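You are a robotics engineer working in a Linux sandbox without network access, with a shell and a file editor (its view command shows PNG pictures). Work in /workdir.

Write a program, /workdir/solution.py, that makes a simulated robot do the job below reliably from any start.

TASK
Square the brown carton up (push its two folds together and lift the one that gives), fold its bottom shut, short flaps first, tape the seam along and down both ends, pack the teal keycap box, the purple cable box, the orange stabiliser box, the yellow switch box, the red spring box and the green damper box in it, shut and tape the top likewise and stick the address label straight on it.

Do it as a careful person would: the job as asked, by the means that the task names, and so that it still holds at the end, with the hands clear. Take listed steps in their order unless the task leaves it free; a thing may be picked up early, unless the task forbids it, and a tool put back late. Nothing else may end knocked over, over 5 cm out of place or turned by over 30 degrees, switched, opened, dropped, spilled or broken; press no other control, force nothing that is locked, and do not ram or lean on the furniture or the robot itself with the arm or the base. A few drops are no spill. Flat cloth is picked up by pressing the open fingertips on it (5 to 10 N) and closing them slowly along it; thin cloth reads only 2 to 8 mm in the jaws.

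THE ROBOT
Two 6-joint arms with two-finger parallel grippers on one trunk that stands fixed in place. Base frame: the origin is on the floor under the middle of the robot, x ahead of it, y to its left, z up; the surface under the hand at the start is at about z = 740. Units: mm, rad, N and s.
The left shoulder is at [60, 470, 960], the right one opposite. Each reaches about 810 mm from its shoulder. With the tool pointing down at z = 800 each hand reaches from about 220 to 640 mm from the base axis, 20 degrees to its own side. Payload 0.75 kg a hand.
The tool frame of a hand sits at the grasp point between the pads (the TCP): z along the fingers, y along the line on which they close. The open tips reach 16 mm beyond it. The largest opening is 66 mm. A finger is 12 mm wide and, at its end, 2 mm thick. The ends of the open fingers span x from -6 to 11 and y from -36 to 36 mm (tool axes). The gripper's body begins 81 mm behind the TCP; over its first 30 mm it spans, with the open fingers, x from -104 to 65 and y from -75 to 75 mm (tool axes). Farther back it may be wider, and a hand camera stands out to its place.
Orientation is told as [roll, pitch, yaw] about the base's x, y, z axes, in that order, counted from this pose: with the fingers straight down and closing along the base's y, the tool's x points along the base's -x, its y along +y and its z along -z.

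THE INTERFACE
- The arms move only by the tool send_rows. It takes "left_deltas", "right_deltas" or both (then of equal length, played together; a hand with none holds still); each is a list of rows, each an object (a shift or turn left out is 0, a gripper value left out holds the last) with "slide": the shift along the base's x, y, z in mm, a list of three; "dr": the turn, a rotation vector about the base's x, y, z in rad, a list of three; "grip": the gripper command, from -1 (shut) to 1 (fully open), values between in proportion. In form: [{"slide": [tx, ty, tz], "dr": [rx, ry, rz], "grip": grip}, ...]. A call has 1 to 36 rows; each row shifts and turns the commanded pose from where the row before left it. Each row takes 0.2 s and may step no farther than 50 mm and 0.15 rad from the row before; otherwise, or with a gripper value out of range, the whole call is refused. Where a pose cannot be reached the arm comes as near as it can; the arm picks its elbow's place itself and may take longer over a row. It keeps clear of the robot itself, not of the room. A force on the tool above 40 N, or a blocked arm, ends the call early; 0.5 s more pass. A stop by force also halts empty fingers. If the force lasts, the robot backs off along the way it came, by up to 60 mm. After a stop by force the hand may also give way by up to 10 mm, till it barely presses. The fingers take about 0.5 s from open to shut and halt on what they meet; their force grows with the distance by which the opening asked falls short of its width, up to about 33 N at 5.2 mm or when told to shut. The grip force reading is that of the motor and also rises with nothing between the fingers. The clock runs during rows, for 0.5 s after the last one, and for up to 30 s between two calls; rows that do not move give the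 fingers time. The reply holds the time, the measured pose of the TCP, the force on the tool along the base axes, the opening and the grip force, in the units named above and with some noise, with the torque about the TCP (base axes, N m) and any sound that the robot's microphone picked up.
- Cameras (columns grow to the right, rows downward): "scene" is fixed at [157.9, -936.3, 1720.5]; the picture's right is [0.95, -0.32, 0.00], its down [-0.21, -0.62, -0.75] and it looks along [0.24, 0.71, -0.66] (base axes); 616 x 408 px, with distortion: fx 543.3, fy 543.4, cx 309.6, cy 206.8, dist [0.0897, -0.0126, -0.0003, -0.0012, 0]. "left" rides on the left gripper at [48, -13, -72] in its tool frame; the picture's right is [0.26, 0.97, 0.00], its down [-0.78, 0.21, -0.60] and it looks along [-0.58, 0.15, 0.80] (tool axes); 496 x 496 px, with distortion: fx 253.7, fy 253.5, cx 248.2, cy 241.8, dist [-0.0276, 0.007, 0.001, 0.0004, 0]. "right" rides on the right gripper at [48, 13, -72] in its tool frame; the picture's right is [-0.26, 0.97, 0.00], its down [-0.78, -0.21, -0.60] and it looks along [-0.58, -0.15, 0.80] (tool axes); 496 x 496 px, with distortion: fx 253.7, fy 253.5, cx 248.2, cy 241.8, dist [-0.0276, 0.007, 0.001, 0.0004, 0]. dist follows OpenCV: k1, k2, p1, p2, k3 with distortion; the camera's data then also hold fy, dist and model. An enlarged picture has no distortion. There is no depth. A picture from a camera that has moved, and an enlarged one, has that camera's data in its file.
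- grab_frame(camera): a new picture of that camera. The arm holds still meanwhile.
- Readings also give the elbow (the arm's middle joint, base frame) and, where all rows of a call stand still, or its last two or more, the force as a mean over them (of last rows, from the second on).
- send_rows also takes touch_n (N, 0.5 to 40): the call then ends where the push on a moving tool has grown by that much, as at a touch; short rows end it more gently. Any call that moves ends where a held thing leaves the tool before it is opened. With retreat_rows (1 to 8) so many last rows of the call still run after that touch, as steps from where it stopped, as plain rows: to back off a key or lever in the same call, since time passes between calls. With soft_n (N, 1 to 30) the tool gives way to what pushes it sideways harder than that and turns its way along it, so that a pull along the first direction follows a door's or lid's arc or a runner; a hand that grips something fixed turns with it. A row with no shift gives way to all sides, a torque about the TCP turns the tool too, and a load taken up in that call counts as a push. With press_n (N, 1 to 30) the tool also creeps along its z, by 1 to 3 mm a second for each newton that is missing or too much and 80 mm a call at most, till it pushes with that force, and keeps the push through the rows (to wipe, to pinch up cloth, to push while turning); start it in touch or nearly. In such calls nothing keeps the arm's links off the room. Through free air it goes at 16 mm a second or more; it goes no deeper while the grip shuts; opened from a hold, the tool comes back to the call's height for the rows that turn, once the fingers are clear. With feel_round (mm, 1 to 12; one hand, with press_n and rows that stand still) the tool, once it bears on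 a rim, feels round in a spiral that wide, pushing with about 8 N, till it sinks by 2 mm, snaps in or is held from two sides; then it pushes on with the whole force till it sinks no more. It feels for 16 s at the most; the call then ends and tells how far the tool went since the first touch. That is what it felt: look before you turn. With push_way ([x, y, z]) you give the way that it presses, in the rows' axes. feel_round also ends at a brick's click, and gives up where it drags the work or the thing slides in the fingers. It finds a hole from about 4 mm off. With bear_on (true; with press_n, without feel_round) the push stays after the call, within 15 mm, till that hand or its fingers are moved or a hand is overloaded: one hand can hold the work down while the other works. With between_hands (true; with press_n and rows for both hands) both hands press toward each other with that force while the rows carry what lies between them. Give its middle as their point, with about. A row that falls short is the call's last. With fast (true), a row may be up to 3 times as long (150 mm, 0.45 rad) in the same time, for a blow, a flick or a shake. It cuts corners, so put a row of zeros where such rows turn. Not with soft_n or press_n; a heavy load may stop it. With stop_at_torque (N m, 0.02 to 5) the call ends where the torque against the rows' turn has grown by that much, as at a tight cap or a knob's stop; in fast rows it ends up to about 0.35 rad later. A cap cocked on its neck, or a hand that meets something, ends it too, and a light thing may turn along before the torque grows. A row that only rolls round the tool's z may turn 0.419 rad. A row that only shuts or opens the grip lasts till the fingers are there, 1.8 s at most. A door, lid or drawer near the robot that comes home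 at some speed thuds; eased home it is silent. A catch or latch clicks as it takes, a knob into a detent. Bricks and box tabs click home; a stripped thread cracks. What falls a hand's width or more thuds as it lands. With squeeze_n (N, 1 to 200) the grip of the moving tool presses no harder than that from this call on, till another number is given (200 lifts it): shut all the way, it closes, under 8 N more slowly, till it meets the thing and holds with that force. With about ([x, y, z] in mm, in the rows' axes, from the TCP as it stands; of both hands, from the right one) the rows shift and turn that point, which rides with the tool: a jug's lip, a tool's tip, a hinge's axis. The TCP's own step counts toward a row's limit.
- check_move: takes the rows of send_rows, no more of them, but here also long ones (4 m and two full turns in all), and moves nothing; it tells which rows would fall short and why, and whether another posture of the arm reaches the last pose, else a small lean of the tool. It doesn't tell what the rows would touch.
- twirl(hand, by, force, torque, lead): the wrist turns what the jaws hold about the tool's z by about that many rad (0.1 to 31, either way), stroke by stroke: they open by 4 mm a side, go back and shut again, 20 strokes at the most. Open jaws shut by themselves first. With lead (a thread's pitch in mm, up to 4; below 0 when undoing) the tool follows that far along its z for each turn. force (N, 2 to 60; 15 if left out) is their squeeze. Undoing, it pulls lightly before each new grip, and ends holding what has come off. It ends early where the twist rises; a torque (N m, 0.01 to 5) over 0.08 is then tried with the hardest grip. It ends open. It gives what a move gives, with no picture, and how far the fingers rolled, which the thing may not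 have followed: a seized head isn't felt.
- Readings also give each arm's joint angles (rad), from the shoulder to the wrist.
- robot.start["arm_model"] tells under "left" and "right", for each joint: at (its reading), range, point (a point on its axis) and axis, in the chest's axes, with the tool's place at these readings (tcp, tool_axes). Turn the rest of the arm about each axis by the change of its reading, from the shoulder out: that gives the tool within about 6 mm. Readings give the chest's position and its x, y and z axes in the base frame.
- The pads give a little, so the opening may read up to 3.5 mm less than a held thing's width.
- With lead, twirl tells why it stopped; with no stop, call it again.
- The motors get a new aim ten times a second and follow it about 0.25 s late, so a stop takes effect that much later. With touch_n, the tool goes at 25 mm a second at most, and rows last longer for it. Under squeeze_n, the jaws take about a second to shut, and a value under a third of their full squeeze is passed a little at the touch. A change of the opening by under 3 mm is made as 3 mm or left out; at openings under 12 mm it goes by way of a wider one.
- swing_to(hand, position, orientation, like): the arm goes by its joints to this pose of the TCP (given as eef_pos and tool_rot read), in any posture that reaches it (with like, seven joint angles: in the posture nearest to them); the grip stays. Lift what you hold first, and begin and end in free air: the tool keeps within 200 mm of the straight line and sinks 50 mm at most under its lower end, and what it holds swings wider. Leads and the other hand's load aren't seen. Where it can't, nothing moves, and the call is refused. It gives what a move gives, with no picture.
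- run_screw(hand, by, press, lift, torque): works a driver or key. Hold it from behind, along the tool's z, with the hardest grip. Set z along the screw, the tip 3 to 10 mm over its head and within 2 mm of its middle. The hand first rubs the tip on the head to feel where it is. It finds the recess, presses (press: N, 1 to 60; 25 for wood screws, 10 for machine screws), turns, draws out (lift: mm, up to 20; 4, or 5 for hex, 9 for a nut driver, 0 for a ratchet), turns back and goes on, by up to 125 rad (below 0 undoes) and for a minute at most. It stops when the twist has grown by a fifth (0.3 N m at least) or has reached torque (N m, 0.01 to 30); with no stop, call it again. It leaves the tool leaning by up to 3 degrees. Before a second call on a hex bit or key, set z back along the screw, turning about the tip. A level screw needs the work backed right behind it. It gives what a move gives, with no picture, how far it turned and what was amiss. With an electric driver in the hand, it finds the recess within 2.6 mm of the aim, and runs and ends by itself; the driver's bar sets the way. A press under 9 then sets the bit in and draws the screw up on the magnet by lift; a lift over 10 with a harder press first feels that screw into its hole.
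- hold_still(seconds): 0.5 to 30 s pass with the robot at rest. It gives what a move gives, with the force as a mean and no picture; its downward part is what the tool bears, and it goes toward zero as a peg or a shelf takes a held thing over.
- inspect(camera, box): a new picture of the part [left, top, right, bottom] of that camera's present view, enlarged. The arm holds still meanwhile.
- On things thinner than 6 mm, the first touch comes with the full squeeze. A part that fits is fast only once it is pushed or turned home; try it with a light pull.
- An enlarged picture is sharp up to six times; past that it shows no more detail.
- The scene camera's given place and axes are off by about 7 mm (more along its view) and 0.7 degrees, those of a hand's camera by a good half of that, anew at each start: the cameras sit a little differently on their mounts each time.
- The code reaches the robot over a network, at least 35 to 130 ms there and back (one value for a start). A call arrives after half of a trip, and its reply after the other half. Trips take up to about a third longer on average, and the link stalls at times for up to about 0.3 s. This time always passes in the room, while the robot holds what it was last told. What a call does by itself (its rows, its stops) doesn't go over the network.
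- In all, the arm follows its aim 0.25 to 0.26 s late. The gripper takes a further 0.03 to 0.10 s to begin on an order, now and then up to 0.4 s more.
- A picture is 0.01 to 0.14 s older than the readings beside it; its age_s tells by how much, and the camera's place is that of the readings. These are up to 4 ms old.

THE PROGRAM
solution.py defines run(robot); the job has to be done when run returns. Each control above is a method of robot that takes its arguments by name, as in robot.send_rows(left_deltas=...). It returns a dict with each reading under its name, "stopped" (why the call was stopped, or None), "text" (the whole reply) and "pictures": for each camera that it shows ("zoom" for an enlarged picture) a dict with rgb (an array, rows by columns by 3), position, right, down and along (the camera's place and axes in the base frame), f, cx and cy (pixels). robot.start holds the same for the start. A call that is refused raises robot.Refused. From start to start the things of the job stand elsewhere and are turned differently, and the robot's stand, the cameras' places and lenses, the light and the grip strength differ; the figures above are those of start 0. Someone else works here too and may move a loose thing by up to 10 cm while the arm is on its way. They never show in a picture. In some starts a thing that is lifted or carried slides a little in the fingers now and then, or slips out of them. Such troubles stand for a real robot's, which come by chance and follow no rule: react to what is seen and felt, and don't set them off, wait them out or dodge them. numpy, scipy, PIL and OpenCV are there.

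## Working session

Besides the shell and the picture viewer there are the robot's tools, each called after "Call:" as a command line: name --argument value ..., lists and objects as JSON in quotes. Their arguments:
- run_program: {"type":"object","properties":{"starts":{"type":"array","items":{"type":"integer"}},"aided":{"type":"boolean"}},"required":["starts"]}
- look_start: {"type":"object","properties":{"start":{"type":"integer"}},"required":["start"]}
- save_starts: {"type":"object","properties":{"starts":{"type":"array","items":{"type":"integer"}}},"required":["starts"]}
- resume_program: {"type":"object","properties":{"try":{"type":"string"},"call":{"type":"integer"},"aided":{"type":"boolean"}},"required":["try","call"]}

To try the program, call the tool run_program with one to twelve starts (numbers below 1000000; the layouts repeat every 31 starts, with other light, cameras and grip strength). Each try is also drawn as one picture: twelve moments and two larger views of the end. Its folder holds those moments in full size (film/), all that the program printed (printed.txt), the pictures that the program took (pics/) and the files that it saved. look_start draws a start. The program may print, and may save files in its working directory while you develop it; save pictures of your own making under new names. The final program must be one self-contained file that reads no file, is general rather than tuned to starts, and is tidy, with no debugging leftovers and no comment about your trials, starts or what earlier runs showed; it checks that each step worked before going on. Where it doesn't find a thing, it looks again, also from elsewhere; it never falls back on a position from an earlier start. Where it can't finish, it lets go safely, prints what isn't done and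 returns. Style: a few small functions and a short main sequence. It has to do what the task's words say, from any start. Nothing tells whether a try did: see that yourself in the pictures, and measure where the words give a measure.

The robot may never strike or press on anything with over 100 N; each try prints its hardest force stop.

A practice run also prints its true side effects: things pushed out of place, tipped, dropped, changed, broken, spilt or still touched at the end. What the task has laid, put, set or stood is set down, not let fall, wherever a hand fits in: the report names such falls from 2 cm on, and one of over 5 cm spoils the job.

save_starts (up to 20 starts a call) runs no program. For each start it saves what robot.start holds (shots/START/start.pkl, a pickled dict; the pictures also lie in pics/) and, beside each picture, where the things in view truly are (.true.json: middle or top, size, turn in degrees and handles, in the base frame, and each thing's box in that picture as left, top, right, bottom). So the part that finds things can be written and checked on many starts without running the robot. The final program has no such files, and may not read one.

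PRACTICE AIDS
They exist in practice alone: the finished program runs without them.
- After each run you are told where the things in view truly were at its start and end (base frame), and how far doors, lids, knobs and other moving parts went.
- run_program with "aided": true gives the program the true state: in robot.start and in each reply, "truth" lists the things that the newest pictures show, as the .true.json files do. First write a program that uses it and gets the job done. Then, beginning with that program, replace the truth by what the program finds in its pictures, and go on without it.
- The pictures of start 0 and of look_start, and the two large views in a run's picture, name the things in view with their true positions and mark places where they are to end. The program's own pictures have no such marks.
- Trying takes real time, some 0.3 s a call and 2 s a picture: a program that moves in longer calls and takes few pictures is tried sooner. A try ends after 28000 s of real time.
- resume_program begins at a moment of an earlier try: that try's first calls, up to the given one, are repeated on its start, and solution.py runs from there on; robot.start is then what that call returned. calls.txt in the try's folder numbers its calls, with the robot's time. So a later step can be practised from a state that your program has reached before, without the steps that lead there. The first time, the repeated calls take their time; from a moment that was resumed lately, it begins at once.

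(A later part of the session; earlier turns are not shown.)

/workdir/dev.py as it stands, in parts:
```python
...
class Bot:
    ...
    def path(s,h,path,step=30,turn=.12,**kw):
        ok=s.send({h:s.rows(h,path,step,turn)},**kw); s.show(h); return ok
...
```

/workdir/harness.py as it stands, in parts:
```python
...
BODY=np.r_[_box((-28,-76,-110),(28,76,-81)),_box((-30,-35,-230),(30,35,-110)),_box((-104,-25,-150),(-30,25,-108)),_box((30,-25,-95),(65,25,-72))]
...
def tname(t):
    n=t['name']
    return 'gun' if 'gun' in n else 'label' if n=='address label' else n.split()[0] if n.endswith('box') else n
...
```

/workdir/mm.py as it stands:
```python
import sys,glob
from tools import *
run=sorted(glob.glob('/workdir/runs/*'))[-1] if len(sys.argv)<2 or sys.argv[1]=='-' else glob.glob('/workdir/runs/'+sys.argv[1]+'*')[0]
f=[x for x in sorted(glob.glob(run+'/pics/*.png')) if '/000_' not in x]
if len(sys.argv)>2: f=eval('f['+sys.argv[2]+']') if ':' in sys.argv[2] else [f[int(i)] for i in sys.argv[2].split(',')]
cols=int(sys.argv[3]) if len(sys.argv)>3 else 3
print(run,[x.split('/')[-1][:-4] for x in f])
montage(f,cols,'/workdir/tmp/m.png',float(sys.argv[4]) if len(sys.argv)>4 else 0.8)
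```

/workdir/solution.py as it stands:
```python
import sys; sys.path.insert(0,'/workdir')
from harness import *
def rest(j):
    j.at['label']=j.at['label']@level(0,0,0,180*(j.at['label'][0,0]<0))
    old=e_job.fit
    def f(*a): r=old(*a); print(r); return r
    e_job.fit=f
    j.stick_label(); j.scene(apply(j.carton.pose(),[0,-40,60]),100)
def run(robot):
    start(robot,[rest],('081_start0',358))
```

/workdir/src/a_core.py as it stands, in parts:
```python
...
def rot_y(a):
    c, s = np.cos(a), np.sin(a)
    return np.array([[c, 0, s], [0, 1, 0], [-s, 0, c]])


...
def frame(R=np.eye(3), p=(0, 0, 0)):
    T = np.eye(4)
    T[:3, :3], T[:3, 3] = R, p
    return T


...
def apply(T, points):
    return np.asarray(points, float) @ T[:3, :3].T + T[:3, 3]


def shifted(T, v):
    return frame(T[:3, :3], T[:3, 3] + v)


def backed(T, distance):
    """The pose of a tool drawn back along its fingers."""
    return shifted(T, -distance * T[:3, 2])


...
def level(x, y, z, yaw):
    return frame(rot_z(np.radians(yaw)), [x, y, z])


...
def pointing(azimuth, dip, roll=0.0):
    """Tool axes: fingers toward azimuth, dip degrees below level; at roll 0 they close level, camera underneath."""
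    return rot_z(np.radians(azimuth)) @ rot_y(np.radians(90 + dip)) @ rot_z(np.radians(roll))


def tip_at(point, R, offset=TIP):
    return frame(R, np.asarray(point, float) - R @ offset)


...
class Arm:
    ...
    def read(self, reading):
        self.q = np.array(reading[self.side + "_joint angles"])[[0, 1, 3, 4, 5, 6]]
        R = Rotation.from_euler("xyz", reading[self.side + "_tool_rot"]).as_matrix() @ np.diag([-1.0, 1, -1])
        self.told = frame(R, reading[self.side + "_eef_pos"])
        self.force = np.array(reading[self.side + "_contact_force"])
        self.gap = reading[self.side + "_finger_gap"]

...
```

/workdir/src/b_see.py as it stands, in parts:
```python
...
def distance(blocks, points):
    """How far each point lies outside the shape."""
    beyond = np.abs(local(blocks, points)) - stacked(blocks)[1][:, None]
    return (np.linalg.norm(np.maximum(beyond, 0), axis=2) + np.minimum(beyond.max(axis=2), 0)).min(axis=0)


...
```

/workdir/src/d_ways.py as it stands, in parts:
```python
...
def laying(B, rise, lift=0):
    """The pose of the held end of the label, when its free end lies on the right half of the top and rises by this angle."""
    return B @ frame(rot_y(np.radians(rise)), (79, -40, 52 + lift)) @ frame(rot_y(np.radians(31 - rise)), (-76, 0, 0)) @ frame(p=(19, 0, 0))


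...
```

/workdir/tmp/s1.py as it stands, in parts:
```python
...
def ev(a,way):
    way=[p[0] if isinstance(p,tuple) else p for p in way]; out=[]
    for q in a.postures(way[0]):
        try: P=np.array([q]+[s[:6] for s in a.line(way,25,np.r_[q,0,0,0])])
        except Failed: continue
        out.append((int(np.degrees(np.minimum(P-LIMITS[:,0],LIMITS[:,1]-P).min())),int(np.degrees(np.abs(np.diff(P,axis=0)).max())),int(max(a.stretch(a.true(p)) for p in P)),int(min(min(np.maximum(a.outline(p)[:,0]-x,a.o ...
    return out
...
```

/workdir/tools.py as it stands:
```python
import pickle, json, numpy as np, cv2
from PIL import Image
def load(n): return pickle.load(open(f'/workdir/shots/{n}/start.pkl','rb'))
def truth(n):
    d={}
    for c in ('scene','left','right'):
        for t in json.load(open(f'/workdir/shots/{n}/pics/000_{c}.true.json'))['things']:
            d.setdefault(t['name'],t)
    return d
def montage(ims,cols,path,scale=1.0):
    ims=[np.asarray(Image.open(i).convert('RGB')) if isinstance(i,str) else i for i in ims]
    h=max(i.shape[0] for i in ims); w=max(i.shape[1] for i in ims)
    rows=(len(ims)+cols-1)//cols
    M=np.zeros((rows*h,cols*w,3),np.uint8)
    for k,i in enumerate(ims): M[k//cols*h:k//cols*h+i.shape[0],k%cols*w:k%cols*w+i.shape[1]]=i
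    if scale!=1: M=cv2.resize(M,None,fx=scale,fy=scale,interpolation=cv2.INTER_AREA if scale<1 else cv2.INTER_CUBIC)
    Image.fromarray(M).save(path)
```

```bash
cd /workdir && cat src/d_ways.py harness.py build.py
```

```text
from c_things import *


# ---------------------------------------------------------------- ways for the hands: lists of poses, some with a push

LEANS = sorted(product(range(-48, 49, 12), range(-32, 33, 8)), key=lambda lean: lean[0] ** 2 + 2 * lean[1] ** 2)          # pitch and sideways
SLOTS = {"teal": (63, 28, 0, 0, 30), "purple": (63, -28, 0, 0, 30), "orange": (-14, 0, 0, 90, 0),          # x, y, height and yaw in the
         "yellow": (58, 28, 36, 0, 14), "red": (58, -28, 36, 0, 14), "green": (0, 0, 36, 90, 0)}          # carton; grasp off the middle
GUN_GRASP = frame(pointing(0, 41, 180), (-45, -17, -1))
LABEL_GRASP = tip_at((-41, 0, 0), pointing(0, 0, 90))


def looks(arm, point, distance):
    """Poses from which the hand's camera sees a point, a little above the middle of its picture."""
    bearing = heading(point - arm.shoulder)
    return [frame(R @ about([1, 0, 0], -12), point - distance * R[:, 2]) @ inverse(arm.eye)
            for steep, swing in ((52, 0), (52, -25), (65, 0), (52, 25), (40, 0), (80, 0))
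            for R in (pointing(bearing + swing * arm.sign, steep, roll) for roll in (-90, 90))]


def box_grasps(pitch, side, off=0):
    """Tool poses on a box, from either end, the camera toward its longer part."""
    return [frame(about(UP, yaw) @ about([1, 0, 0], side)) @ frame(pointing(0, 90 - pitch, 180), (-off, 0, 13 + abs(side) / 10)) for yaw in (0, 180)]


def dragging(arm, start, end):
    """Press on the flat carton and slide it from one pose of its middle to another."""
    spot = blend(start, end, 0.5)[:3, :3].T @ [0, -105 * arm.sign, 0] + 3 * UP
    R = pointing(heading(apply(start, spot) - arm.shoulder), 65)
    tips = [tip_at(apply(blend(start, end, t), spot), R) for t in np.linspace(0, 1, 6)]
    return [shifted(tips[0], 50 * UP), shifted(tips[0], 8 * UP), *[(T, -9 * UP) for T in tips], tips[-1], shifted(tips[-1], 50 * UP)]


def at_fold(F, dip, slide=0, push=0, lift=0):
    """The left fingertips against the fold that stays on the table. F lies under the middle of the lowest wall."""
    return F @ tip_at((slide - 117, 0, 1 + lift), pointing(0, dip, -90)), F[:3, :3] @ [push, 0, -4 * (push > 0) * (lift == 0)]


def rising_fold(skew, slide, push):
    """The place of the fold that gives, and a push from it toward the other fold."""
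    fold = vec(115 + 160 * np.cos(np.radians(skew)), 0, 3 + 160 * np.sin(np.radians(skew)))
    return fold + [slide, 0, 0], push * unit(vec(-115, 0, 3) - fold)


def lifting(F, skew, slide=0, push=0, lift=0):
    """The shut right fingertips against the fold that gives."""
    fold, force = rising_fold(skew, slide + 3, push)
    return F @ tip_at(fold + (lift - 3) * UP, pointing(180, np.interp(skew, [20, 70], [62, 52]))), F[:3, :3] @ force


def cradling(F, skew, dip, slide=0, push=0, lift=0, down=0):
    """The right hand, 50 mm open, round the fold that has risen."""
    (fold, force), (t, d) = rising_fold(skew, slide + 3, push), np.radians([skew, dip])
    upper = fold + [-50 * (np.sin(d) + np.cos(d) / np.tan(max(t, d))), 0, 3 + lift]
    return F @ tip_at(upper, pointing(180, dip, 90), TIP + [0, 25, 0]), F[:3, :3] @ force - down * UP


def pinching(arm, B):
    """Fingers round the flap of the left wall, leaning toward the hand's own end of it."""
    return B @ frame(pointing(90 + 90 * arm.sign, 56), (35 * arm.sign, 81.5, 113))


def on_flap(B, side, angle, point, R, push=0):
    """The fingertips at a point of a flap (along it, inward, out from its hinge), turned by R in the axes of its wall."""
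    W = wall(B, side)
    hinge = flap(W, side, angle)
    return tip_at(apply(hinge, point), W[:3, :3] @ R), push * hinge[:3, 1]


def tucking(arm, B):
    """Fold the short flap at the hand's own end deep into the carton, so that it springs back to level only."""
    def at(angle, off=6, push=1.0):
        radius, dip = (np.interp(angle, [0, 45, 90, 152], values) for values in ([62, 55, 44, 34], [28, 32, 52, 82]))
        return on_flap(B, FAR if arm.sign > 0 else NEAR, angle, (0, -off, radius), pointing(90, dip, 90 * arm.sign), push * 270 / radius)

    way = [at(0, 35, 0), at(0, 10, 0), *[at(angle) for angle in (10, 25, 45, 60, 75, 90, 110, 130, 152)]]
    return way, [at(angle, 10, 0) for angle in (125, 100, 75)] + [shifted(at(75)[0], 80 * UP)]


def holding_down(B):
    """Fold the far flap with the side of the right fingers and press it on the boxes under it; as many poses as in tucking."""
    def at(angle, off=8, push=0, down=0):
        radius, along, dip = (np.interp(angle, [0, 45, 98], values) for values in ([62, 55, 50], [0, -10, -30], [58, 62, 74]))
        T, force = on_flap(B, FAR, angle, (along, -off, radius), pointing(0, dip, 180), push)
        return T, force - down * UP

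    way = [at(0, 35), at(0, 12), *[at(angle, 8, 4.5) for angle in (15, 30, 45, 60, 75, 90)], *[at(98, 3, 0, 16)] * 3]
    return [shifted(way[0][0], 50 * UP)] + way


def spreading(arm, B):
    """Bend the long flap on the hand's own side outward."""
    def at(angle, inward=4, radius=55, push=0):
        R = pointing(90, np.interp(-angle, [0, 90], [55, 75]), 90 * arm.sign)
        return on_flap(B, RIGHT if arm.sign > 0 else LEFT, angle, (0, inward, radius), R, push)

    way = [at(0, 35, 120), at(0, 35), at(0, 8), *[at(angle, push=-4.5) for angle in range(-20, -101, -20)]]
    return way, [at(-75, 8), at(-55, 15), shifted(at(-55, 15)[0], 70 * UP)]


def closing(arm, B, start, hold=6):
    """Fold the long flap on the hand's own side from its angle start down on the short ones."""
    def at(angle, off=7, push=0):
        R = pointing(90, np.interp(angle, [-30, 30, 90], [18, 25, 30]))
        return on_flap(B, RIGHT if arm.sign > 0 else LEFT, angle, (0, -off, 58), R, push)

    first = at(start, 25)[0]
    way = [backed(first, 45), first, *[at(angle, 7, 4.5) for angle in np.linspace(start + 8, 78, 8)], at(90, 5, hold)]
    return way, [at(65, 12), at(40, 25), backed(at(40, 25)[0], 50)]


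def clamping(arm, start, end, over):
    """Clamp the carton between the open hands and carry it from start to end, turning it over on the way if asked to."""
    def at(axis, dip, half_turns=0.0, off=0, push=13, down=0):
        T = axis @ frame(rot_y(np.pi * half_turns)) @ tip_at((0, -arm.sign * (83 + off), 0), pointing(90 * arm.sign, dip, 180))
        return T, arm.sign * push * axis[:3, 1] - down * UP

    first, last, high = shifted(start, (15 - 30 * over) * UP), shifted(end, 15 * UP), level(420, 0, TABLE + 185, -8)
    dip, way = 14 - 28 * over, [at(shifted(first, 18 * UP), 12)]
    if over:
        way += [at(blend(first, high, 0.7), 4), *[at(high, 0, t) for t in np.linspace(0, 1, 13)], at(blend(last, high, 0.6), -4, 1)]
    way = [at(shifted(first, 50 * UP), 14, 0, 45, 0), at(first, 14, 0, 14, 0), at(first, 14), *way, at(shifted(last, 18 * UP), dip, over)]
    return way, [at(last, dip, over, down=1), at(last, dip, over, 14, 0), at(shifted(last, 60 * UP), dip, over, 45, 0)]


def stowing(arm, B, name, hold):
    """The ways of a box into its slot, from either end of it; where the arm would be too short, the box leans toward it."""
    def at(short, aside, lift, end):
        box = B @ level(x - short, y + aside, height - 25 + lift, yaw + end)
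        lean = np.clip((arm.stretch(box @ hold) - 578) / 210, 0, 0.3)
        return frame(turn(lean * unit(np.cross(UP, arm.shoulder - box[:3, 3]))) @ box[:3, :3], box[:3, 3])

    x, y, height, yaw, off = SLOTS[name]
    short = 8 if x > 60 else 0
    steps = ((short, max(0, 25 - y), 160 - height), (short, 0, 105 - height), (short, 0, 12), (0, 0, 0))
    return [[at(*step, end) for step in steps] for end in ((0,) if off else (0, 180))]


def rolling(B, x, z, lean):
    """The pose of the tape gun with its roller at this place over the seam and its handle leaning toward the near end."""
    return B @ frame(rot_z(-np.pi / 2) @ about([1, 0, 0], lean) @ rot_y(np.pi / 2), (x, 0, z)) @ inverse(ROLLER)


def straddling(B):
    """The open left fingers press both long flaps down at the near end, and later leave to the side."""
    way = [(B @ tip_at((-70, y, z), pointing(0, 45, 180)), -down * UP)
           for y, z, down in ((0, 130, 0), (0, 75, 2), (0, 53, 8), (0, 53, 14), (0, 75, 0), (80, 85, 0), (150, 120, 0))]
    return way[:4], way[4:]


def steadying(B):
    """The shut left fingers press on the shut carton beside the seam, and later leave."""
    way = [(B @ tip_at((-10, y, z), pointing(-75, 40)), -down * UP) for y, z, down in ((150, 130, 0), (65, 70, 0), (62, 51, 3), (62, 51, 18))]
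    return way, way[2::-1]


def laying(B, rise, lift=0):
    """The pose of the held end of the label, when its free end lies on the right half of the top and rises by this angle."""
    return B @ frame(rot_y(np.radians(rise)), (79, -40, 52 + lift)) @ frame(rot_y(np.radians(31 - rise)), (-76, 0, 0)) @ frame(p=(19, 0, 0))


def dabbing(B, x, y):
    """The shut left fingers press on the top."""
    return [(B @ tip_at((x, y, z), pointing(-100, 62, -90)), -down * UP) for z, down in ((68, 0), (54, 8), (54, 8), (68, 0))]
"""development only: logging, resuming, dry runs"""
import sys,pickle,glob,os,time,traceback
sys.path.insert(0,'/workdir/src'); sys.path.insert(0,'/workdir')
import a_core,b_see,c_things,d_ways,e_job
from e_job import *
del run
np.set_printoptions(precision=1,suppress=True,linewidth=220)
def _box(lo,hi,d=9):
    g=np.stack(np.meshgrid(*[np.linspace(a,b,max(2,int((b-a)/d)+1)) for a,b in zip(lo,hi)],indexing='ij'),-1).reshape(-1,3)
    return g[((g==lo)|(g==hi)).any(1)]
BODY=np.r_[_box((-28,-76,-110),(28,76,-81)),_box((-30,-35,-230),(30,35,-110)),_box((-104,-25,-150),(-30,25,-108)),_box((30,-25,-95),(65,25,-72))]
def fingers(gap=0):
    return np.array([[x*(6+.22*(16-z))+2.5,s*(gap/2+t*(2+.25*(16-z))),z] for z in np.linspace(16,-75,14) for x in (-1,0,1) for s in (-1,1) for t in (0,1)])
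class Counted:
    def __init__(s,robot,n=0): s._r=robot; s.n=n; s.start=robot.start; s.Refused=robot.Refused; s.t=robot.start.get('time',0)
    def __getattr__(s,k):
        f=getattr(s._r,k)
        def g(**kw):
            s.n+=1; r=f(**kw); s.t=r.get('time',s.t); return r
        return g
def tname(t):
    n=t['name']
    return 'gun' if 'gun' in n else 'label' if n=='address label' else n.split()[0] if n.endswith('box') else n
def cartontruth(truth,guess):
    """B pose, skew and flaps nearest to the guess"""
    import dv
    E=[t for t in truth if t['name'].startswith('brown carton') and 'inside' not in t['name']]
    if len(E)<3: return None
    K,th,e=dv.cartonpose(E); t=np.radians(th); K=K@frame(p=(0,80*np.cos(t),80-80*np.sin(t)))
    B=K@frame(np.array([[0,0,-1],[-1,0,0],[0,1,0.]]))
    B=max((B@frame(about(a,d)) for a,d in (([1,0,0],0),([1,0,0],180),([0,1,0],180),([0,0,1],180))),key=lambda T:np.trace(T[:3,:3].T@guess[:3,:3]))
    return B,th,' '.join(sorted(''.join(w[0] for w in t['name'].split()[2:4])+'%d'%t['now'] for t in E if t['name'].endswith('flap') and t['now']))
STATES={}
class Dev(Job):
    verbose=rolls=False; sounds=''
    def setup(s): s.truth={}; s.fresh={}; s.shots=[]
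    def say(s,*a): print('%5.0f'%s.robot.t,*a,flush=True)
    def view(s,arm):
        r=s.robot.grab_frame(camera=arm.side); p=r['pictures'][arm.side]; v=View(p,arm); s.got(r)
        s.shots.append(dict(t=s.robot.t,side=arm.side,q=arm.q,pose=v.pose,white=arm.white,truth=r.get('truth'),carton=pickle.dumps(s.carton),at=dict(s.at),pic={**p,'rgb':cv2.imencode('.png',p['rgb'])[1]}))
        return v
    def got(s,r):
        for t in r.get('truth') or []: s.truth[tname(t)]=s.fresh[tname(t)]=t
    def scene(s,point=None,r=170):
        if isinstance(s.robot._r,Fake): return
        if point is None: s.got(s.robot.grab_frame(camera='scene')); return
        p=s.cam; x=np.array([p['right'],p['down'],p['along']])@(np.array(point)-p['position']); u=x[:2]/x[2]*p['f']+[p['cx'],p['cy']]; k=r*p['f']/x[2]
        s.got(s.robot.inspect(camera='scene',box=[int(v) for v in (max(0,u[0]-1.5*k),max(0,u[1]-k),min(615,u[0]+1.5*k),min(407,u[1]+k))]))
    def peek(s,tag='',r=190):
        if isinstance(s.robot._r,Fake): return
        s.scene(s.carton.pose()[:3,3],r); c=cartontruth(s.fresh.values(),s.carton.pose())
        if c: s.say('  peek',tag,c[0][:3,3].round(),'yaw %.0f'%heading(c[0][:3,0]),'tilt %.0f'%np.degrees(np.arccos(c[0][2,2])),'skew %.0f'%c[1],c[2],*['%s %s %d'%(n[0],apply(inverse(c[0]),t['centre']).round().astype(int),(t['yaw']-heading(c[0][:3,0])+45)%90-45) for n,t in s.fresh.items() if n in BOXES and np.abs(apply(inverse(c[0]),t['centre'])[:2]).max()<115])
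    def send(s,rows,**o):
        ok=super().send(rows,**o); s.fresh={}
        for l in s.reply['text'].split('\n'):
            if l and not(s.rolls and l.startswith('heard')) and l!='heard: snap rip' and not l.startswith(('left_','right_','time','chest','left joints','right joints','stops so')) and l!='heard: rip' and 'rip, rip' not in l: s.say('   >>',l[:130])
        return ok
    def play(s,paths,grips=None,free=False,**o):
        want={a:a.true(p[-1][:6]) for a,p in paths.items()}; f=s.robot._r
        if isinstance(f,Fake): f.check(s,paths,grips)
        ok=super().play(paths,grips,free,**o)
        s.keep()
        if s.verbose:
            for a in paths: s.say('    ',a.side[0],apply(a.true(),TIP).round(),'err',(apply(a.true(),TIP)-apply(want[a],TIP)).round(),'F',a.force.round(),'gap',a.gap)
        return ok
    def note(s,name,pose):
        t=s.fresh.get(name) or (s.truth.get(name) if s.carton is None else None)
        if t and 'centre' in t:
            e=pose[:3,3]-t['centre']; a=(heading(pose[:3,0])-t['yaw']+45)%90-45
            if s.verbose or np.abs(e).max()>5 or abs(a)>3: s.say('  note',name,pose[:3,3].round(),'err',e,'%.1f'%a)
        return super().note(name,pose)
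    def see_carton(s,*arms,**k):
        if isinstance(s.robot._r,Fake):
            s.obstacles['carton']=[s.carton.bulk()]
            for a in arms: s.look(a,s.carton.bulk()[0][:3,3])
            return s.carton.pose()
        n=len(s.shots); old=Carton.match; shares=[]
        def m(c,*a,**kw): shares.append(old(c,*a,**kw)); return shares[-1]
        Carton.match=m
        try: B=super().see_carton(*arms,**k)
        finally:
            Carton.match=old; c=s.carton; B=c.pose(); T={t['name']:t for x in s.shots[n:] for t in x['truth'] or []}; g=cartontruth(T.values(),B)
            s.say('  carton',c.place.round(),'skew %.0f'%c.skew,c.flaps.round(),np.round(shares,2).tolist(),*(['| err',B[:3,3]-g[0][:3,3],np.degrees(turn_of(B[:3,:3]@g[0][:3,:3].T)),'skew %.0f'%g[1],g[2]] if g else []))
        return B
    def seat(s,arm,name,colour,hold):
        H=super().seat(arm,name,colour,hold); d=H[:3,3]-hold[:3,3]; a=np.degrees(turn_of(H[:3,:3]@hold[:3,:3].T))
        if s.verbose or H is hold or np.abs(d).max()>6 or np.abs(a).max()>6: s.say('  seat',name,d.round(),a.round())
        return H
    def roll(s,B,*places,**k):
        super().roll(B,*places,**k)
        if not s.rolls or isinstance(s.robot._r,Fake): return
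        import dv
        R=s.right; G=R.true()@inverse(s.hold); p=places[-1]; s.scene(apply(B,[p[0],0,30]),70); t=s.fresh.get('gun'); x=''
        if t: Gt=dv.gunpose(t,G[:3,:3]); x=apply(inverse(B),Gt[:3,3]).round(),round(-np.degrees(np.arcsin(B[:3,0]@Gt[:3,0])))
        s.say(s.robot.n,p,'read',apply(inverse(B)@G,ROLLER[:3,3]).round(),'true',*x,R.gap,s.sounds.replace('heard: ','')[:30]); s.keep()
    def keep(s):
        if not isinstance(s.robot._r,Fake): STATES[s.robot.n]=pickle.dumps({k:v for k,v in s.__dict__.items() if k not in('robot','reply','shots')})
    def wait(s,seconds):
        super().wait(seconds)
        if s.verbose: s.peek('held')
    def save(s,tag):
        s.keep()
        s.say('==',tag,'done at call',s.robot.n)
class Fake:
    class Refused(Exception): pass
    def __init__(s,n):
        import tools
        s.start=tools.load(n); s.truth=tools.truth(n); s.t=0; s.gap={'left':66,'right':66}; s.n=n; s.worst={}
    def reply(s):
        r=dict(s.start); r['time']=s.t; r['text']=''; r['stopped']=None
        for a in s.job.arms:
            T=a.forward(a.goal); r[a.side+'_eef_pos']=T[:3,3]; r[a.side+'_tool_rot']=Rotation.from_matrix(T[:3,:3]@np.diag([-1,1,-1])).as_euler('xyz')
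            r[a.side+'_joint angles']=np.insert(a.goal,2,0); r[a.side+'_finger_gap']=s.gap[a.side]
        return r
    def send_rows(s,**k):
        caller=[f.name for f in traceback.extract_stack()]
        for h in s.gap:
            for row in k.get(h+'_deltas',[]):
                if 'grip' in row: s.gap[h]=33*(row['grip']+1) if row['grip']>-1 else 44 if 'take' in caller else 22 if 'take_gun' in caller else 2.4 if 'stand' in caller else 0
        s.t+=.5+.2*len(k.get('left_deltas') or k.get('right_deltas')); r=s.reply()
        if 'tape' in ' '.join(caller): r['text']='heard: snap rip'
        return r
    def grab_frame(s,**k): return s.reply()
    def hold_still(s,seconds): s.t+=seconds; return s.reply()
    def check(s,job,paths,grips):
        from scipy.spatial import cKDTree
        st=[f for f in traceback.extract_stack() if f.filename.endswith('e_job.py')]; where='>'.join(f'{f.name}:{f.lineno}' for f in st[-2:]); m=max(map(len,paths.values()))
        P={a:resample([np.r_[a.goal,a.push],*paths[a]],np.linspace(0,1,m//2+2))[:,:6] if a in paths else [a.goal]*(m//2+2) for a in job.arms}; w={}
        def low(k,v): w[k]=min(w.get(k,999),v)
        obs=job.things('carton'); cb=job.carton.blocks() if job.carton else None
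        for i in range(m//2+2):
            pts={a:np.r_[apply(a.true(P[a][i]),np.r_[BODY,fingers(s.gap[a.side])]),a.outline(P[a][i])[len(HULL):]] for a in job.arms}
            low('hands',cKDTree(pts[job.left]).query(pts[job.right])[0].min())
            for a in paths:
                q=P[a][i]; b=pts[a][:len(BODY)]; k=a.side[0]
                low(k+'stretch',605-a.stretch(a.true(q))); low(k+'limit',np.degrees(np.minimum(q-LIMITS[:,0],LIMITS[:,1]-q).min())+5); low(k+'table',b[:,2].min()-TABLE+10)
                low(k+'shelf',min(np.maximum(pts[a][:,0]-x,pts[a][:,2]-z).min() for x,z in SHELF)+5)
                if obs: low(k+'things',distance(obs,b).min()+5)
                if cb: low(k+'carton',distance(cb,b).min()+5)
        for a in paths: low(a.side[0]+'jump',25-np.degrees(np.abs(np.diff([a.goal]+[p[:6] for p in paths[a]],axis=0)).max()))
        bad={k:int(v) for k,v in w.items() if v<12}
        if bad: print('      !',where,bad)
def dry(n,steps):
    f=Fake(n); j=Dev(Counted(f)); j.setup(); f.job=j; T={tname(t):t for t in f.truth.values()}; c=T['brown carton']
    lab=np.array(T['label']['centre']); G=T.get('gun') or dict(centre=[495-50*(n in(3,6,18,23)),{18:-403}.get(n,-271+50*round((lab[1]+400)/50*.8)),769],yaw=10)
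    F=level(*c['centre'],c['yaw'])@frame(p=(80,0,6)); edge=max(max(T[b]['centre'][1] for b in BOXES)+40,G['centre'][1]+780)
    things={b:level(*T[b]['centre'],T[b]['yaw']) for b in BOXES}; things.update(gun=level(*G['centre'],G['yaw']),label=level(*lab,T['label']['yaw']+90)); things['flat carton']=F
    e_job.locate=lambda name,*a: j.at.get(name,things[name]); e_job.calibrate=lambda *a:999; e_job.table_top=lambda v:(PLAN[...,0]>260)&(PLAN[...,0]<660)&(PLAN[...,1]<edge)
    Carton.match=lambda c,*a,**k:.9-.1*abs(c.place[3]+90)/180; e_job.fit=lambda shape,colour,views,x,*a:(np.array(x,float),.9,99)
    v=View(f.start['pictures']['left'],j.left); v.balance=lambda:0
    def view(a): w=__import__('copy').copy(v); w.arm=a; return w
    j.view=view; j.save=lambda tag:0
    play(j,steps)
def play(j,steps):
    try:
        for k,st in enumerate(steps):
            if callable(st): st(j); continue
            getattr(j,st.rstrip('2'))(); j.save(st)
        j.say('END')
    except Exception as e:
        j.say('FAILED',repr(e),' < '.join(f'{f.name}:{f.lineno}' for f in traceback.extract_tb(e.__traceback__)[::-1][:6]))
    finally:
        if j.shots: pickle.dump(j.shots,open('shots.pkl','wb'))
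        if STATES and not isinstance(j.robot._r,Fake): pickle.dump(STATES,open('states.pkl','wb'))
def start(robot,steps,src=None,verbose=False):
    if src:
        if isinstance(src[1],str): d,n=pickle.load(open(f'/workdir/runs/{src[0]}/state_{src[1]}.pkl','rb'))
        else: n=src[1]; d=pickle.loads(pickle.load(open(f'/workdir/runs/{src[0]}/states.pkl','rb'))[n])
        j=Dev.__new__(Dev); j.__dict__.update(d); j.robot=Counted(robot,n); j.reply=robot.start; j.shots=[]; j.obstacles={k:v if isinstance(v,list) else [v] for k,v in j.obstacles.items()}
    else:
        j=Dev(Counted(robot)); j.setup(); j.cam={k:v for k,v in robot.start['pictures']['scene'].items() if k!='rgb'}
    j.verbose=verbose; play(j,steps)
STEPS=['survey','plan_work','clear_room','square_up','shut_bottom','tape','turn_over','spread','pack','shut_top','tape2','stick_label']
if __name__=='__main__':
    for n in (range(31) if sys.argv[1]=='all' else map(int,sys.argv[1].split(','))):
        print('--- start',n); dry(n,STEPS[:int(sys.argv[2])] if len(sys.argv)>2 else STEPS)
import re,glob,sys
out=[]
for f in sorted(glob.glob('/workdir/src/[a-z]_*.py')):
    out.append(re.sub(r'^from [a-z]_\w+ import \*\n+','',open(f).read()).strip('\n'))
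open(sys.argv[1] if len(sys.argv)>1 else '/workdir/solution.py','w').write('\n\n\n'.join(out)+'\n')
```

Call:
resume_program --try "081_start0" --call 358 --aided true

```text
start 0: the program ran to its end; ended at 995 s after 28 calls; force stops 0; side effects: none; picture: runs/086_start0/film.png
truly, at the start (base frame, mm): brown carton middle [476.0, 90.0, 742.0], turned -90.0 degrees; teal keycap box middle [350.0, 297.0, 758.0], turned -171.0 degrees; brown carton inside top [434.0, 90.0, 823.0], turned -90.0 degrees; purple cable box middle [675.0, 276.0, 758.0], turned -111.0 degrees; orange stabiliser box middle [565.0, 276.0, 758.0], turned -35.0 degrees; yellow switch box middle [327.0, 436.0, 758.0], turned 48.0 degrees; red spring box middle [566.0, 486.0, 758.0], turned 163.0 degrees; green damper box middle [657.0, 169.0, 758.0], turned -115.0 degrees; address label middle [561.0, -400.0, 815.0], turned -90.0 degrees; brown carton back bottom flap middle [387.0, -70.0, 751.0], turned to 0.0 degrees (shut 90.0, open 0.0); brown carton front bottom flap middle [387.0, 90.0, 742.0], turned to 0.0 degrees (shut 90.0, open 0.0); brown carton left bottom flap middle [391.0, 125.0, 748.0], turned to 0.0 degrees (shut 90.0, open 0.0); brown carton right bottom flap middle [391.0, -105.0, 745.0], turned to -0.0 degrees (shut 90.0, open 0.0); brown carton back wall middle [476.0, -70.0, 751.0], turned to 178.0 degrees (shut 90.0, open 0.0); brown carton left wall middle [476.0, 125.0, 748.0], turned to 2.0 degrees (shut 90.0, open 0.0); brown carton right wall middle [476.0, -105.0, 745.0], turned to 2.0 degrees (shut 90.0, open 0.0)
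truly, at the end (base frame, mm): brown carton middle [356.0, -40.0, 790.0], turned 165.0 degrees; address label middle [384.0, -7.0, 840.0], turned -104.0 degrees
truly, parts that move: brown carton back bottom flap turns from 90 (shut) to 0 (open) degrees: 0 at the start, 0 to 90 on the way, 90 at the end; brown carton front bottom flap turns from 90 (shut) to 0 (open) degrees: 0 at the start, 0 to 0 on the way, 0 at the end; brown carton left bottom flap turns from 90 (shut) to 0 (open) degrees: 0 at the start, 0 to 0 on the way, 0 at the end; brown carton right bottom flap turns from 90 (shut) to 0 (open) degrees: -0 at the start, -0 to -0 on the way, -0 at the end; brown carton back wall turns from 90 (shut) to 0 (open) degrees: 178 at the start, 92.4 to 178 on the way, 92.4 at the end; brown carton left wall turns from 90 (shut) to 0 (open) degrees: 2 at the start, 2 to 87.6 on the way, 87.6 at the end; brown carton right wall turns from 90 (shut) to 0 (open) degrees: 2 at the start, 2 to 87.6 on the way, 87.6 at the end; brown carton front top flap turns from 90 (shut) to 0 (open) degrees: 90.2 at the start, 90.2 to 90.2 on the way, 90.2 at the end
  930   carton [377.  39. 792. -15.] skew 92 [90. 92. 90. 92.] [0.69] | err [ 0.16 -0.62  1.66] [-0.11  0.03 -0.27] skew 88 bb90 bt90 ft90 lt90 rt90
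(array([ 4.63,  4.23, -1.07, -0.26, 14.72]), np.float64(0.7473684210526316), np.int64(71))
  994 END
```

```bash
cd /workdir && ls runs/086_start0 runs/086_start0/pics && python3 mm.py - -6: 3 0.8
```

```text
runs/086_start0:
calls.txt
film
film.png
pics
printed.txt
shots.pkl
solution.py
states.pkl

runs/086_start0/pics:
429_right.json
429_right.png
436_left.json
436_left.png
440_left.json
440_left.png
453_left.json
453_left.png
455_zoom.json
455_zoom.png
/workdir/runs/086_start0 ['429_right', '436_left', '440_left', '453_left', '455_zoom']
```

View /workdir/runs/086_start0/film.png

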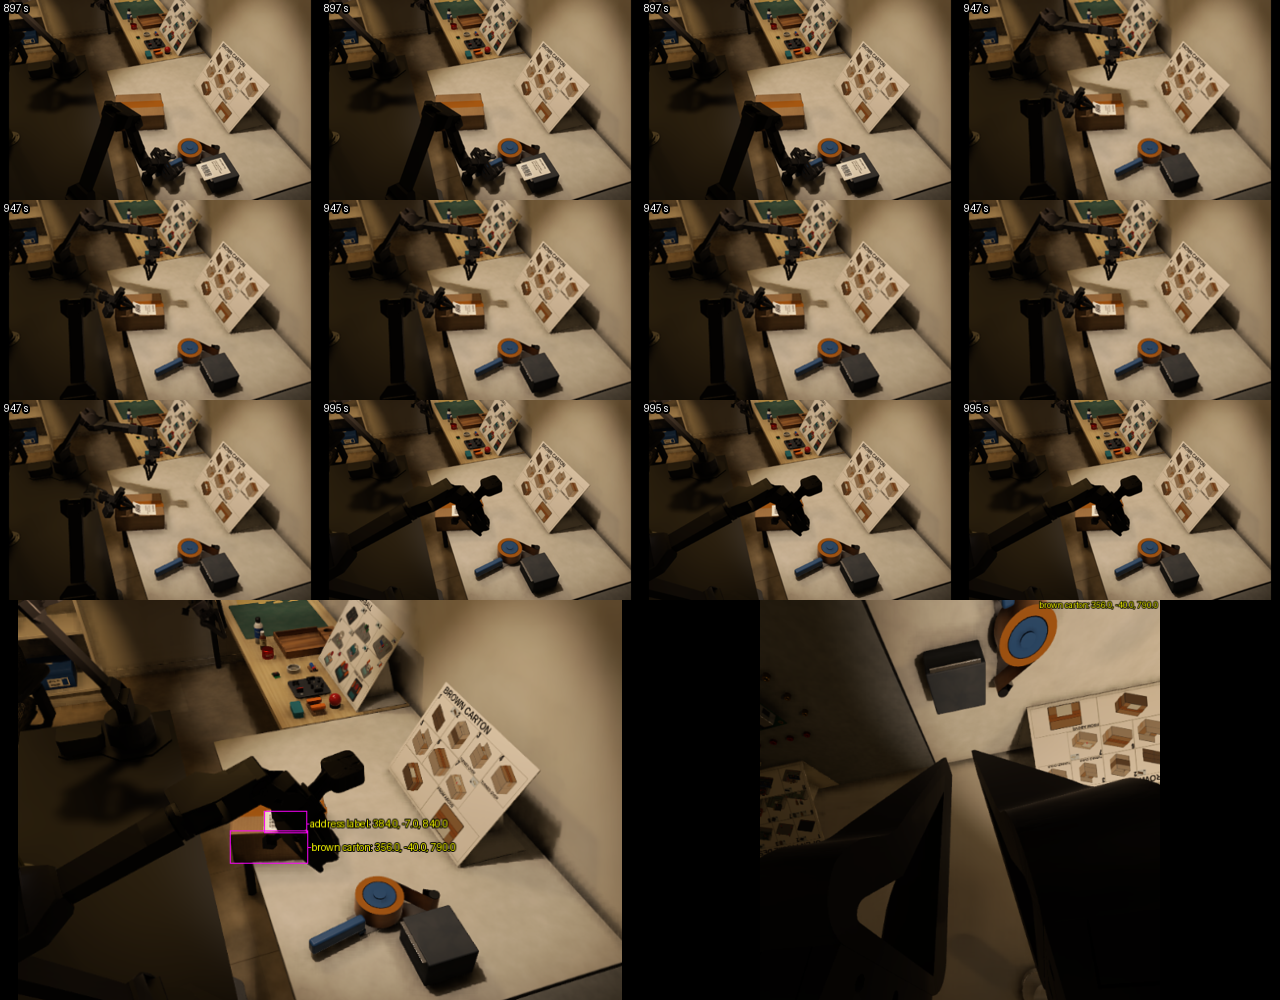

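View /workdir/tmp/m.png

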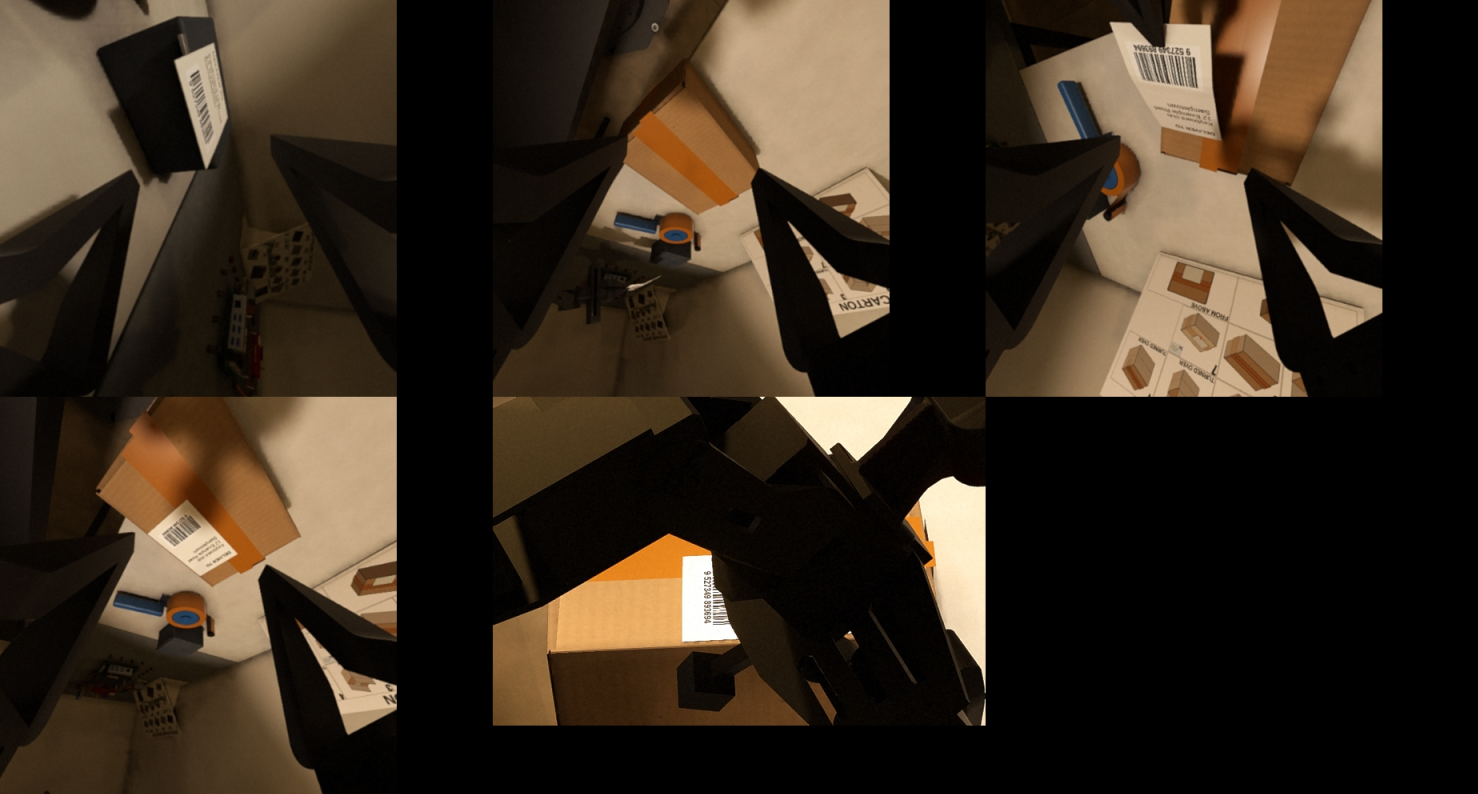

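```bash
cd /workdir && python3 build.py tmp/built.py && python3 -c "
import ast;ast.parse(open('tmp/built.py').read())" && wc tmp/built.py && time python3 harness.py all 2>&1 | grep -v '^ *[0-9]* ==' | awk '/--- start/{printf "\n%s: ",$3;next} /FAILED|END/{printf "%s",$0}'
```

```text
 1427  9464 72842 tmp/built.py

0:   903 END
1:   876 END
2:   882 END
3:   890 END
4:   868 END
5:   866 END
6:   871 END
7:   895 END
8:   878 END
9:   882 END
10:   893 END
11:   756 FAILED Failed('the right arm finds no clear way') way:350 < travel:357 < take_label:487 < stick_label:501 < play:158
12:   897 END
13:   848 END
14:   894 END
15:   880 END
16:   868 END
17:   875 END
18:   940 END
19:   890 END
20:   889 END
21:   889 END
22:   894 END
23:   928 END
24:   925 END
25:   959 END
26:   764 FAILED Failed('the right arm cannot reach [ 392. -445.  819.]') best:254 < travel:355 < take_label:487 < stick_label:501 < play:158
27:   868 END
28:   886 END
29:   842 END
30:   896 END
real	9m21.058s
user	9m9.153s
sys	0m3.518s
```

```bash
cd /workdir && cat > tmp/l1.py <<'E'
import sys; sys.path.insert(0,'/workdir')
from harness import *
import tools
for n in range(31):
    T={tname(t):t for t in tools.truth(n).values()}
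    print(n,T['label']['centre'],T['label']['yaw'],T.get('gun',{}).get('centre'),T.get('gun',{}).get('yaw'))
E
python3 tmp/l1.py; cat tmp/s1.py
```

```text
0 [561.0, -400.0, 815.0] -90.0 None None
1 [460.0, -418.0, 815.0] -95.0 None None
2 [511.0, -350.0, 815.0] -90.0 [445.0, -221.0, 769.0] 10.0
3 [477.0, -401.0, 815.0] -92.0 None None
4 [482.0, -417.0, 815.0] -90.0 None None
5 [524.0, -386.0, 815.0] -90.0 None None
6 [472.0, -472.0, 815.0] -86.0 None None
7 [453.0, -418.0, 815.0] -86.0 None None
8 [511.0, -300.0, 815.0] -90.0 [445.0, -171.0, 769.0] 10.0
9 [607.0, -487.0, 815.0] -82.0 None None
10 [623.0, -355.0, 815.0] -95.0 None None
11 [373.0, -375.0, 815.0] -81.0 None None
12 [633.0, -396.0, 815.0] -82.0 None None
13 [568.0, -482.0, 815.0] -76.0 None None
14 [487.0, -463.0, 815.0] -100.0 None None
15 [395.0, -432.0, 815.0] -69.0 None None
16 [561.0, -400.0, 815.0] -90.0 None None
17 [579.0, -374.0, 815.0] -88.0 [455.0, -211.0, 769.0] 12.0
18 [486.0, -563.0, 815.0] -89.0 None None
19 [561.0, -350.0, 815.0] -90.0 None None
20 [607.0, -336.0, 815.0] -73.0 [469.0, -170.0, 769.0] 9.0
21 [602.0, -470.0, 815.0] -95.0 None None
22 [561.0, -400.0, 815.0] -90.0 None None
23 [511.0, -500.0, 815.0] -90.0 None None
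24 [561.0, -500.0, 815.0] -90.0 None None
25 [584.0, -523.0, 815.0] -77.0 None None
26 [448.0, -440.0, 815.0] -87.0 None None
27 [672.0, -391.0, 815.0] -74.0 None None
28 [450.0, -389.0, 815.0] -72.0 None None
29 [449.0, -389.0, 815.0] -89.0 None None
30 [622.0, -411.0, 815.0] -101.0 None None
import sys; sys.path.insert(0,'/workdir')
from harness import *
import tools
r=tools.load(0); L,R=Arm('left',r),Arm('right',r)
def ev(a,way):
    way=[p[0] if isinstance(p,tuple) else p for p in way]; out=[]
    for q in a.postures(way[0]):
        try: P=np.array([q]+[s[:6] for s in a.line(way,25,np.r_[q,0,0,0])])
        except Failed: continue
        out.append((int(np.degrees(np.minimum(P-LIMITS[:,0],LIMITS[:,1]-P).min())),int(np.degrees(np.abs(np.diff(P,axis=0)).max())),int(max(a.stretch(a.true(p)) for p in P)),int(min(min(np.maximum(a.outline(p)[:,0]-x,a.outline(p)[:,2]-z).min() for x,z in SHELF) for p in P))))
    return out
if __name__=='__main__':
  def swing(place,tilt0,goal):
    start,poses=level(*place),[]
    for t in np.linspace(0,1,9):
        tilt,T=tilt0*(1-t),blend(start,goal,t); T[2,3]=TABLE+12+129*np.cos(np.radians(tilt))+83*np.sin(np.radians(tilt)); poses.append(T@frame(about([1,0,0],tilt)))
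    return poses+[goal]
  for dip in (45,50,60,70,80):
    for roll in (0,180):
        P=lambda a,B: B@frame(pointing(90+90*a.sign,dip,roll),(35*a.sign,81.5,113))
        print(dip,roll,[ev(R,[backed(P(R,level(400,y,823,-90)@frame(about([1,0,0],90))),70)]+[P(R,B) for B in swing((400,y,823,-90),90,level(385,ys,869,-90))]) for y,ys in ((-55,15),(-50,36))],
          [ev(L,[backed(P(L,level(385,ys,869,-90)),70)]+[P(L,B) for B in swing((385,ys,869,-90),0,level(*tp,869,-22))]) for ys,tp in ((15,(385,-20)),(36,(358,25)))])
```

```bash
cd /workdir/tmp && cat > l2.py <<'E'
from s1 import *
def lg(az,roll=90): return tip_at((-41,-az*0.3,0),pointing(az,0,roll))
B=level(377,39,790,-15)
for az in (0,20,35,50,65):
  for roll in (90,-90):
    G=lg(az,roll); g=frame(rot_y(np.radians(15)), (-41, 0, 0)) @ frame(p=(41, 0, 0))@G
    way=[laying(B,r,l)@G for r,l in ((42,40),(42,15),(20,0),(0,0))]
    print('az',az,roll,'lay',ev(R,way),'carton %.0f'%min(distance([(B,vec(118,83,51))],apply(T,BODY)).min() for T in way),'low %.0f'%min(apply(T,BODY)[:,2].min() for T in way))
    out=[]
    for n in (11,15,26,28,29,7,1,18,8,27,25,9,0):
        T={tname(t):t for t in tools.truth(n).values()}['label']; Lb=level(*T['centre'],T['yaw']+90); T=Lb@g; o=-Lb[:3,0]
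        e=ev(R,[backed(T,70),T,shifted(T,20*o+45*UP),shifted(T,60*o+110*UP)]); e=max(e) if e else None
        out.append(f'{n}:{e and (e[0],e[1],e[2],e[3])}'.replace(' ',''))
    print('   ',*out,'low %.0f'%apply(T,BODY)[:,2].min())
E
python3 l2.py
```

```text
az 0 90 lay [(9, 2, 539, 53), (19, 2, 539, 53)] carton 16 low 838
    11:None 15:(3,13,146,-18) 26:None 28:(5,9,177,-6) 29:(7,9,181,-6) 7:(3,10,172,-6) 1:(9,8,189,-6) 18:(16,6,221,0) 8:(29,5,276,19) 27:(27,5,383,99) 25:(32,5,315,54) 9:(32,5,317,62) 0:(25,5,275,54) low 767
az 0 -90 lay [(18, 2, 544, 56), (9, 2, 544, 56)] carton 16 low 838
    11:None 15:(2,14,143,-18) 26:None 28:(4,10,176,-6) 29:(7,8,183,-6) 7:(3,10,173,-6) 1:(10,8,191,-6) 18:(15,6,219,0) 8:(29,5,279,19) 27:(27,5,382,98) 25:(32,5,312,54) 9:(32,5,316,62) 0:(26,5,276,54) low 767
az 20 90 lay [(25, 3, 460, 47), (32, 3, 460, 47)] carton 10 low 830
    11:None 15:(19,7,211,-13) 26:(9,8,193,-6) 28:(17,6,223,0) 29:(4,10,180,-6) 7:(8,8,193,-6) 1:(5,9,183,-6) 18:(29,5,278,0) 8:(19,6,250,20) 27:(23,4,423,123) 25:(27,4,375,64) 9:(28,4,362,70) 0:(26,5,280,51) low 762
az 20 -90 lay [(31, 3, 464, 48), (24, 3, 464, 48)] carton 9 low 831
    11:None 15:(18,7,206,-16) 26:(8,8,189,-6) 28:(16,7,219,0) 29:(4,10,178,-6) 7:(7,8,190,-6) 1:(5,10,181,-6) 18:(28,5,273,0) 8:(20,6,250,19) 27:(24,4,419,120) 25:(28,4,370,60) 9:(29,4,358,62) 0:(25,5,279,51) low 763
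az 35 90 lay [(37, 4, 405, 36), (37, 4, 405, 36)] carton 13 low 820
    11:(6,9,176,-19) 15:(30,5,281,-9) 26:(19,6,240,-4) 28:(28,5,276,13) 29:(12,7,214,-6) 7:(18,6,238,-4) 1:(11,7,214,-4) 18:(29,4,334,12) 8:(21,6,262,35) 27:(17,4,471,155) 25:(21,4,431,89) 9:(23,4,413,90) 0:(30,5,314,53) low 758
az 35 -90 lay [(36, 4, 409, 38), (36, 4, 409, 38)] carton 12 low 822
    11:(5,9,172,-18) 15:(29,5,276,-11) 26:(18,6,236,-7) 28:(27,5,272,10) 29:(11,7,211,-9) 7:(17,6,233,-4) 1:(11,7,211,-5) 18:(29,4,329,9) 8:(21,6,260,33) 27:(18,4,466,148) 25:(22,4,427,60) 9:(24,4,408,74) 0:(30,5,310,54) low 758
az 50 90 lay [(34, 3, 361, 23), (38, 3, 361, 23)] carton 30 low 808
    11:(17,6,239,-19) 15:(28,4,352,7) 26:(29,5,300,5) 28:(27,4,345,36) 29:(23,5,266,1) 7:(29,5,293,13) 1:(22,5,264,0) 18:(23,4,406,36) 8:(28,5,298,42) 27:(8,4,527,163) 25:(13,4,503,118) 9:(16,4,470,120) 0:(25,4,363,69) low 752
az 50 -90 lay [(35, 3, 364, 25), (38, 3, 364, 25)] carton 27 low 810
    11:(16,6,235,-22) 15:(28,4,347,2) 26:(29,5,295,2) 28:(28,4,341,33) 29:(22,5,261,-1) 7:(29,5,288,9) 1:(21,6,259,-3) 18:(24,4,402,35) 8:(27,5,295,41) 27:(9,4,522,160) 25:(14,4,498,93) 9:(16,4,465,102) 0:(26,4,358,51) low 753
az 65 90 lay [(0, 3, 334, 8), (36, 3, 334, 8)] carton 48 low 795
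    11:(26,5,310,-12) 15:(21,4,418,30) 26:(24,4,374,29) 28:(20,4,418,65) 29:(25,5,332,27) 7:(24,4,368,31) 1:(25,5,327,25) 18:(14,4,479,37) 8:(24,5,349,58) 27:None 25:None 9:(4,4,546,138) 0:(19,4,419,105) low 745
az 65 -90 lay [(1, 3, 335, 11), (36, 3, 335, 11)] carton 52 low 797
    11:(26,5,306,-17) 15:(21,4,414,31) 26:(24,4,370,31) 28:(21,4,414,36) 29:(26,5,327,31) 7:(25,4,363,31) 1:(26,5,322,26) 18:(15,4,474,36) 8:(25,5,344,40) 27:None 25:None 9:(5,4,542,123) 0:(20,4,414,70) low 746
```

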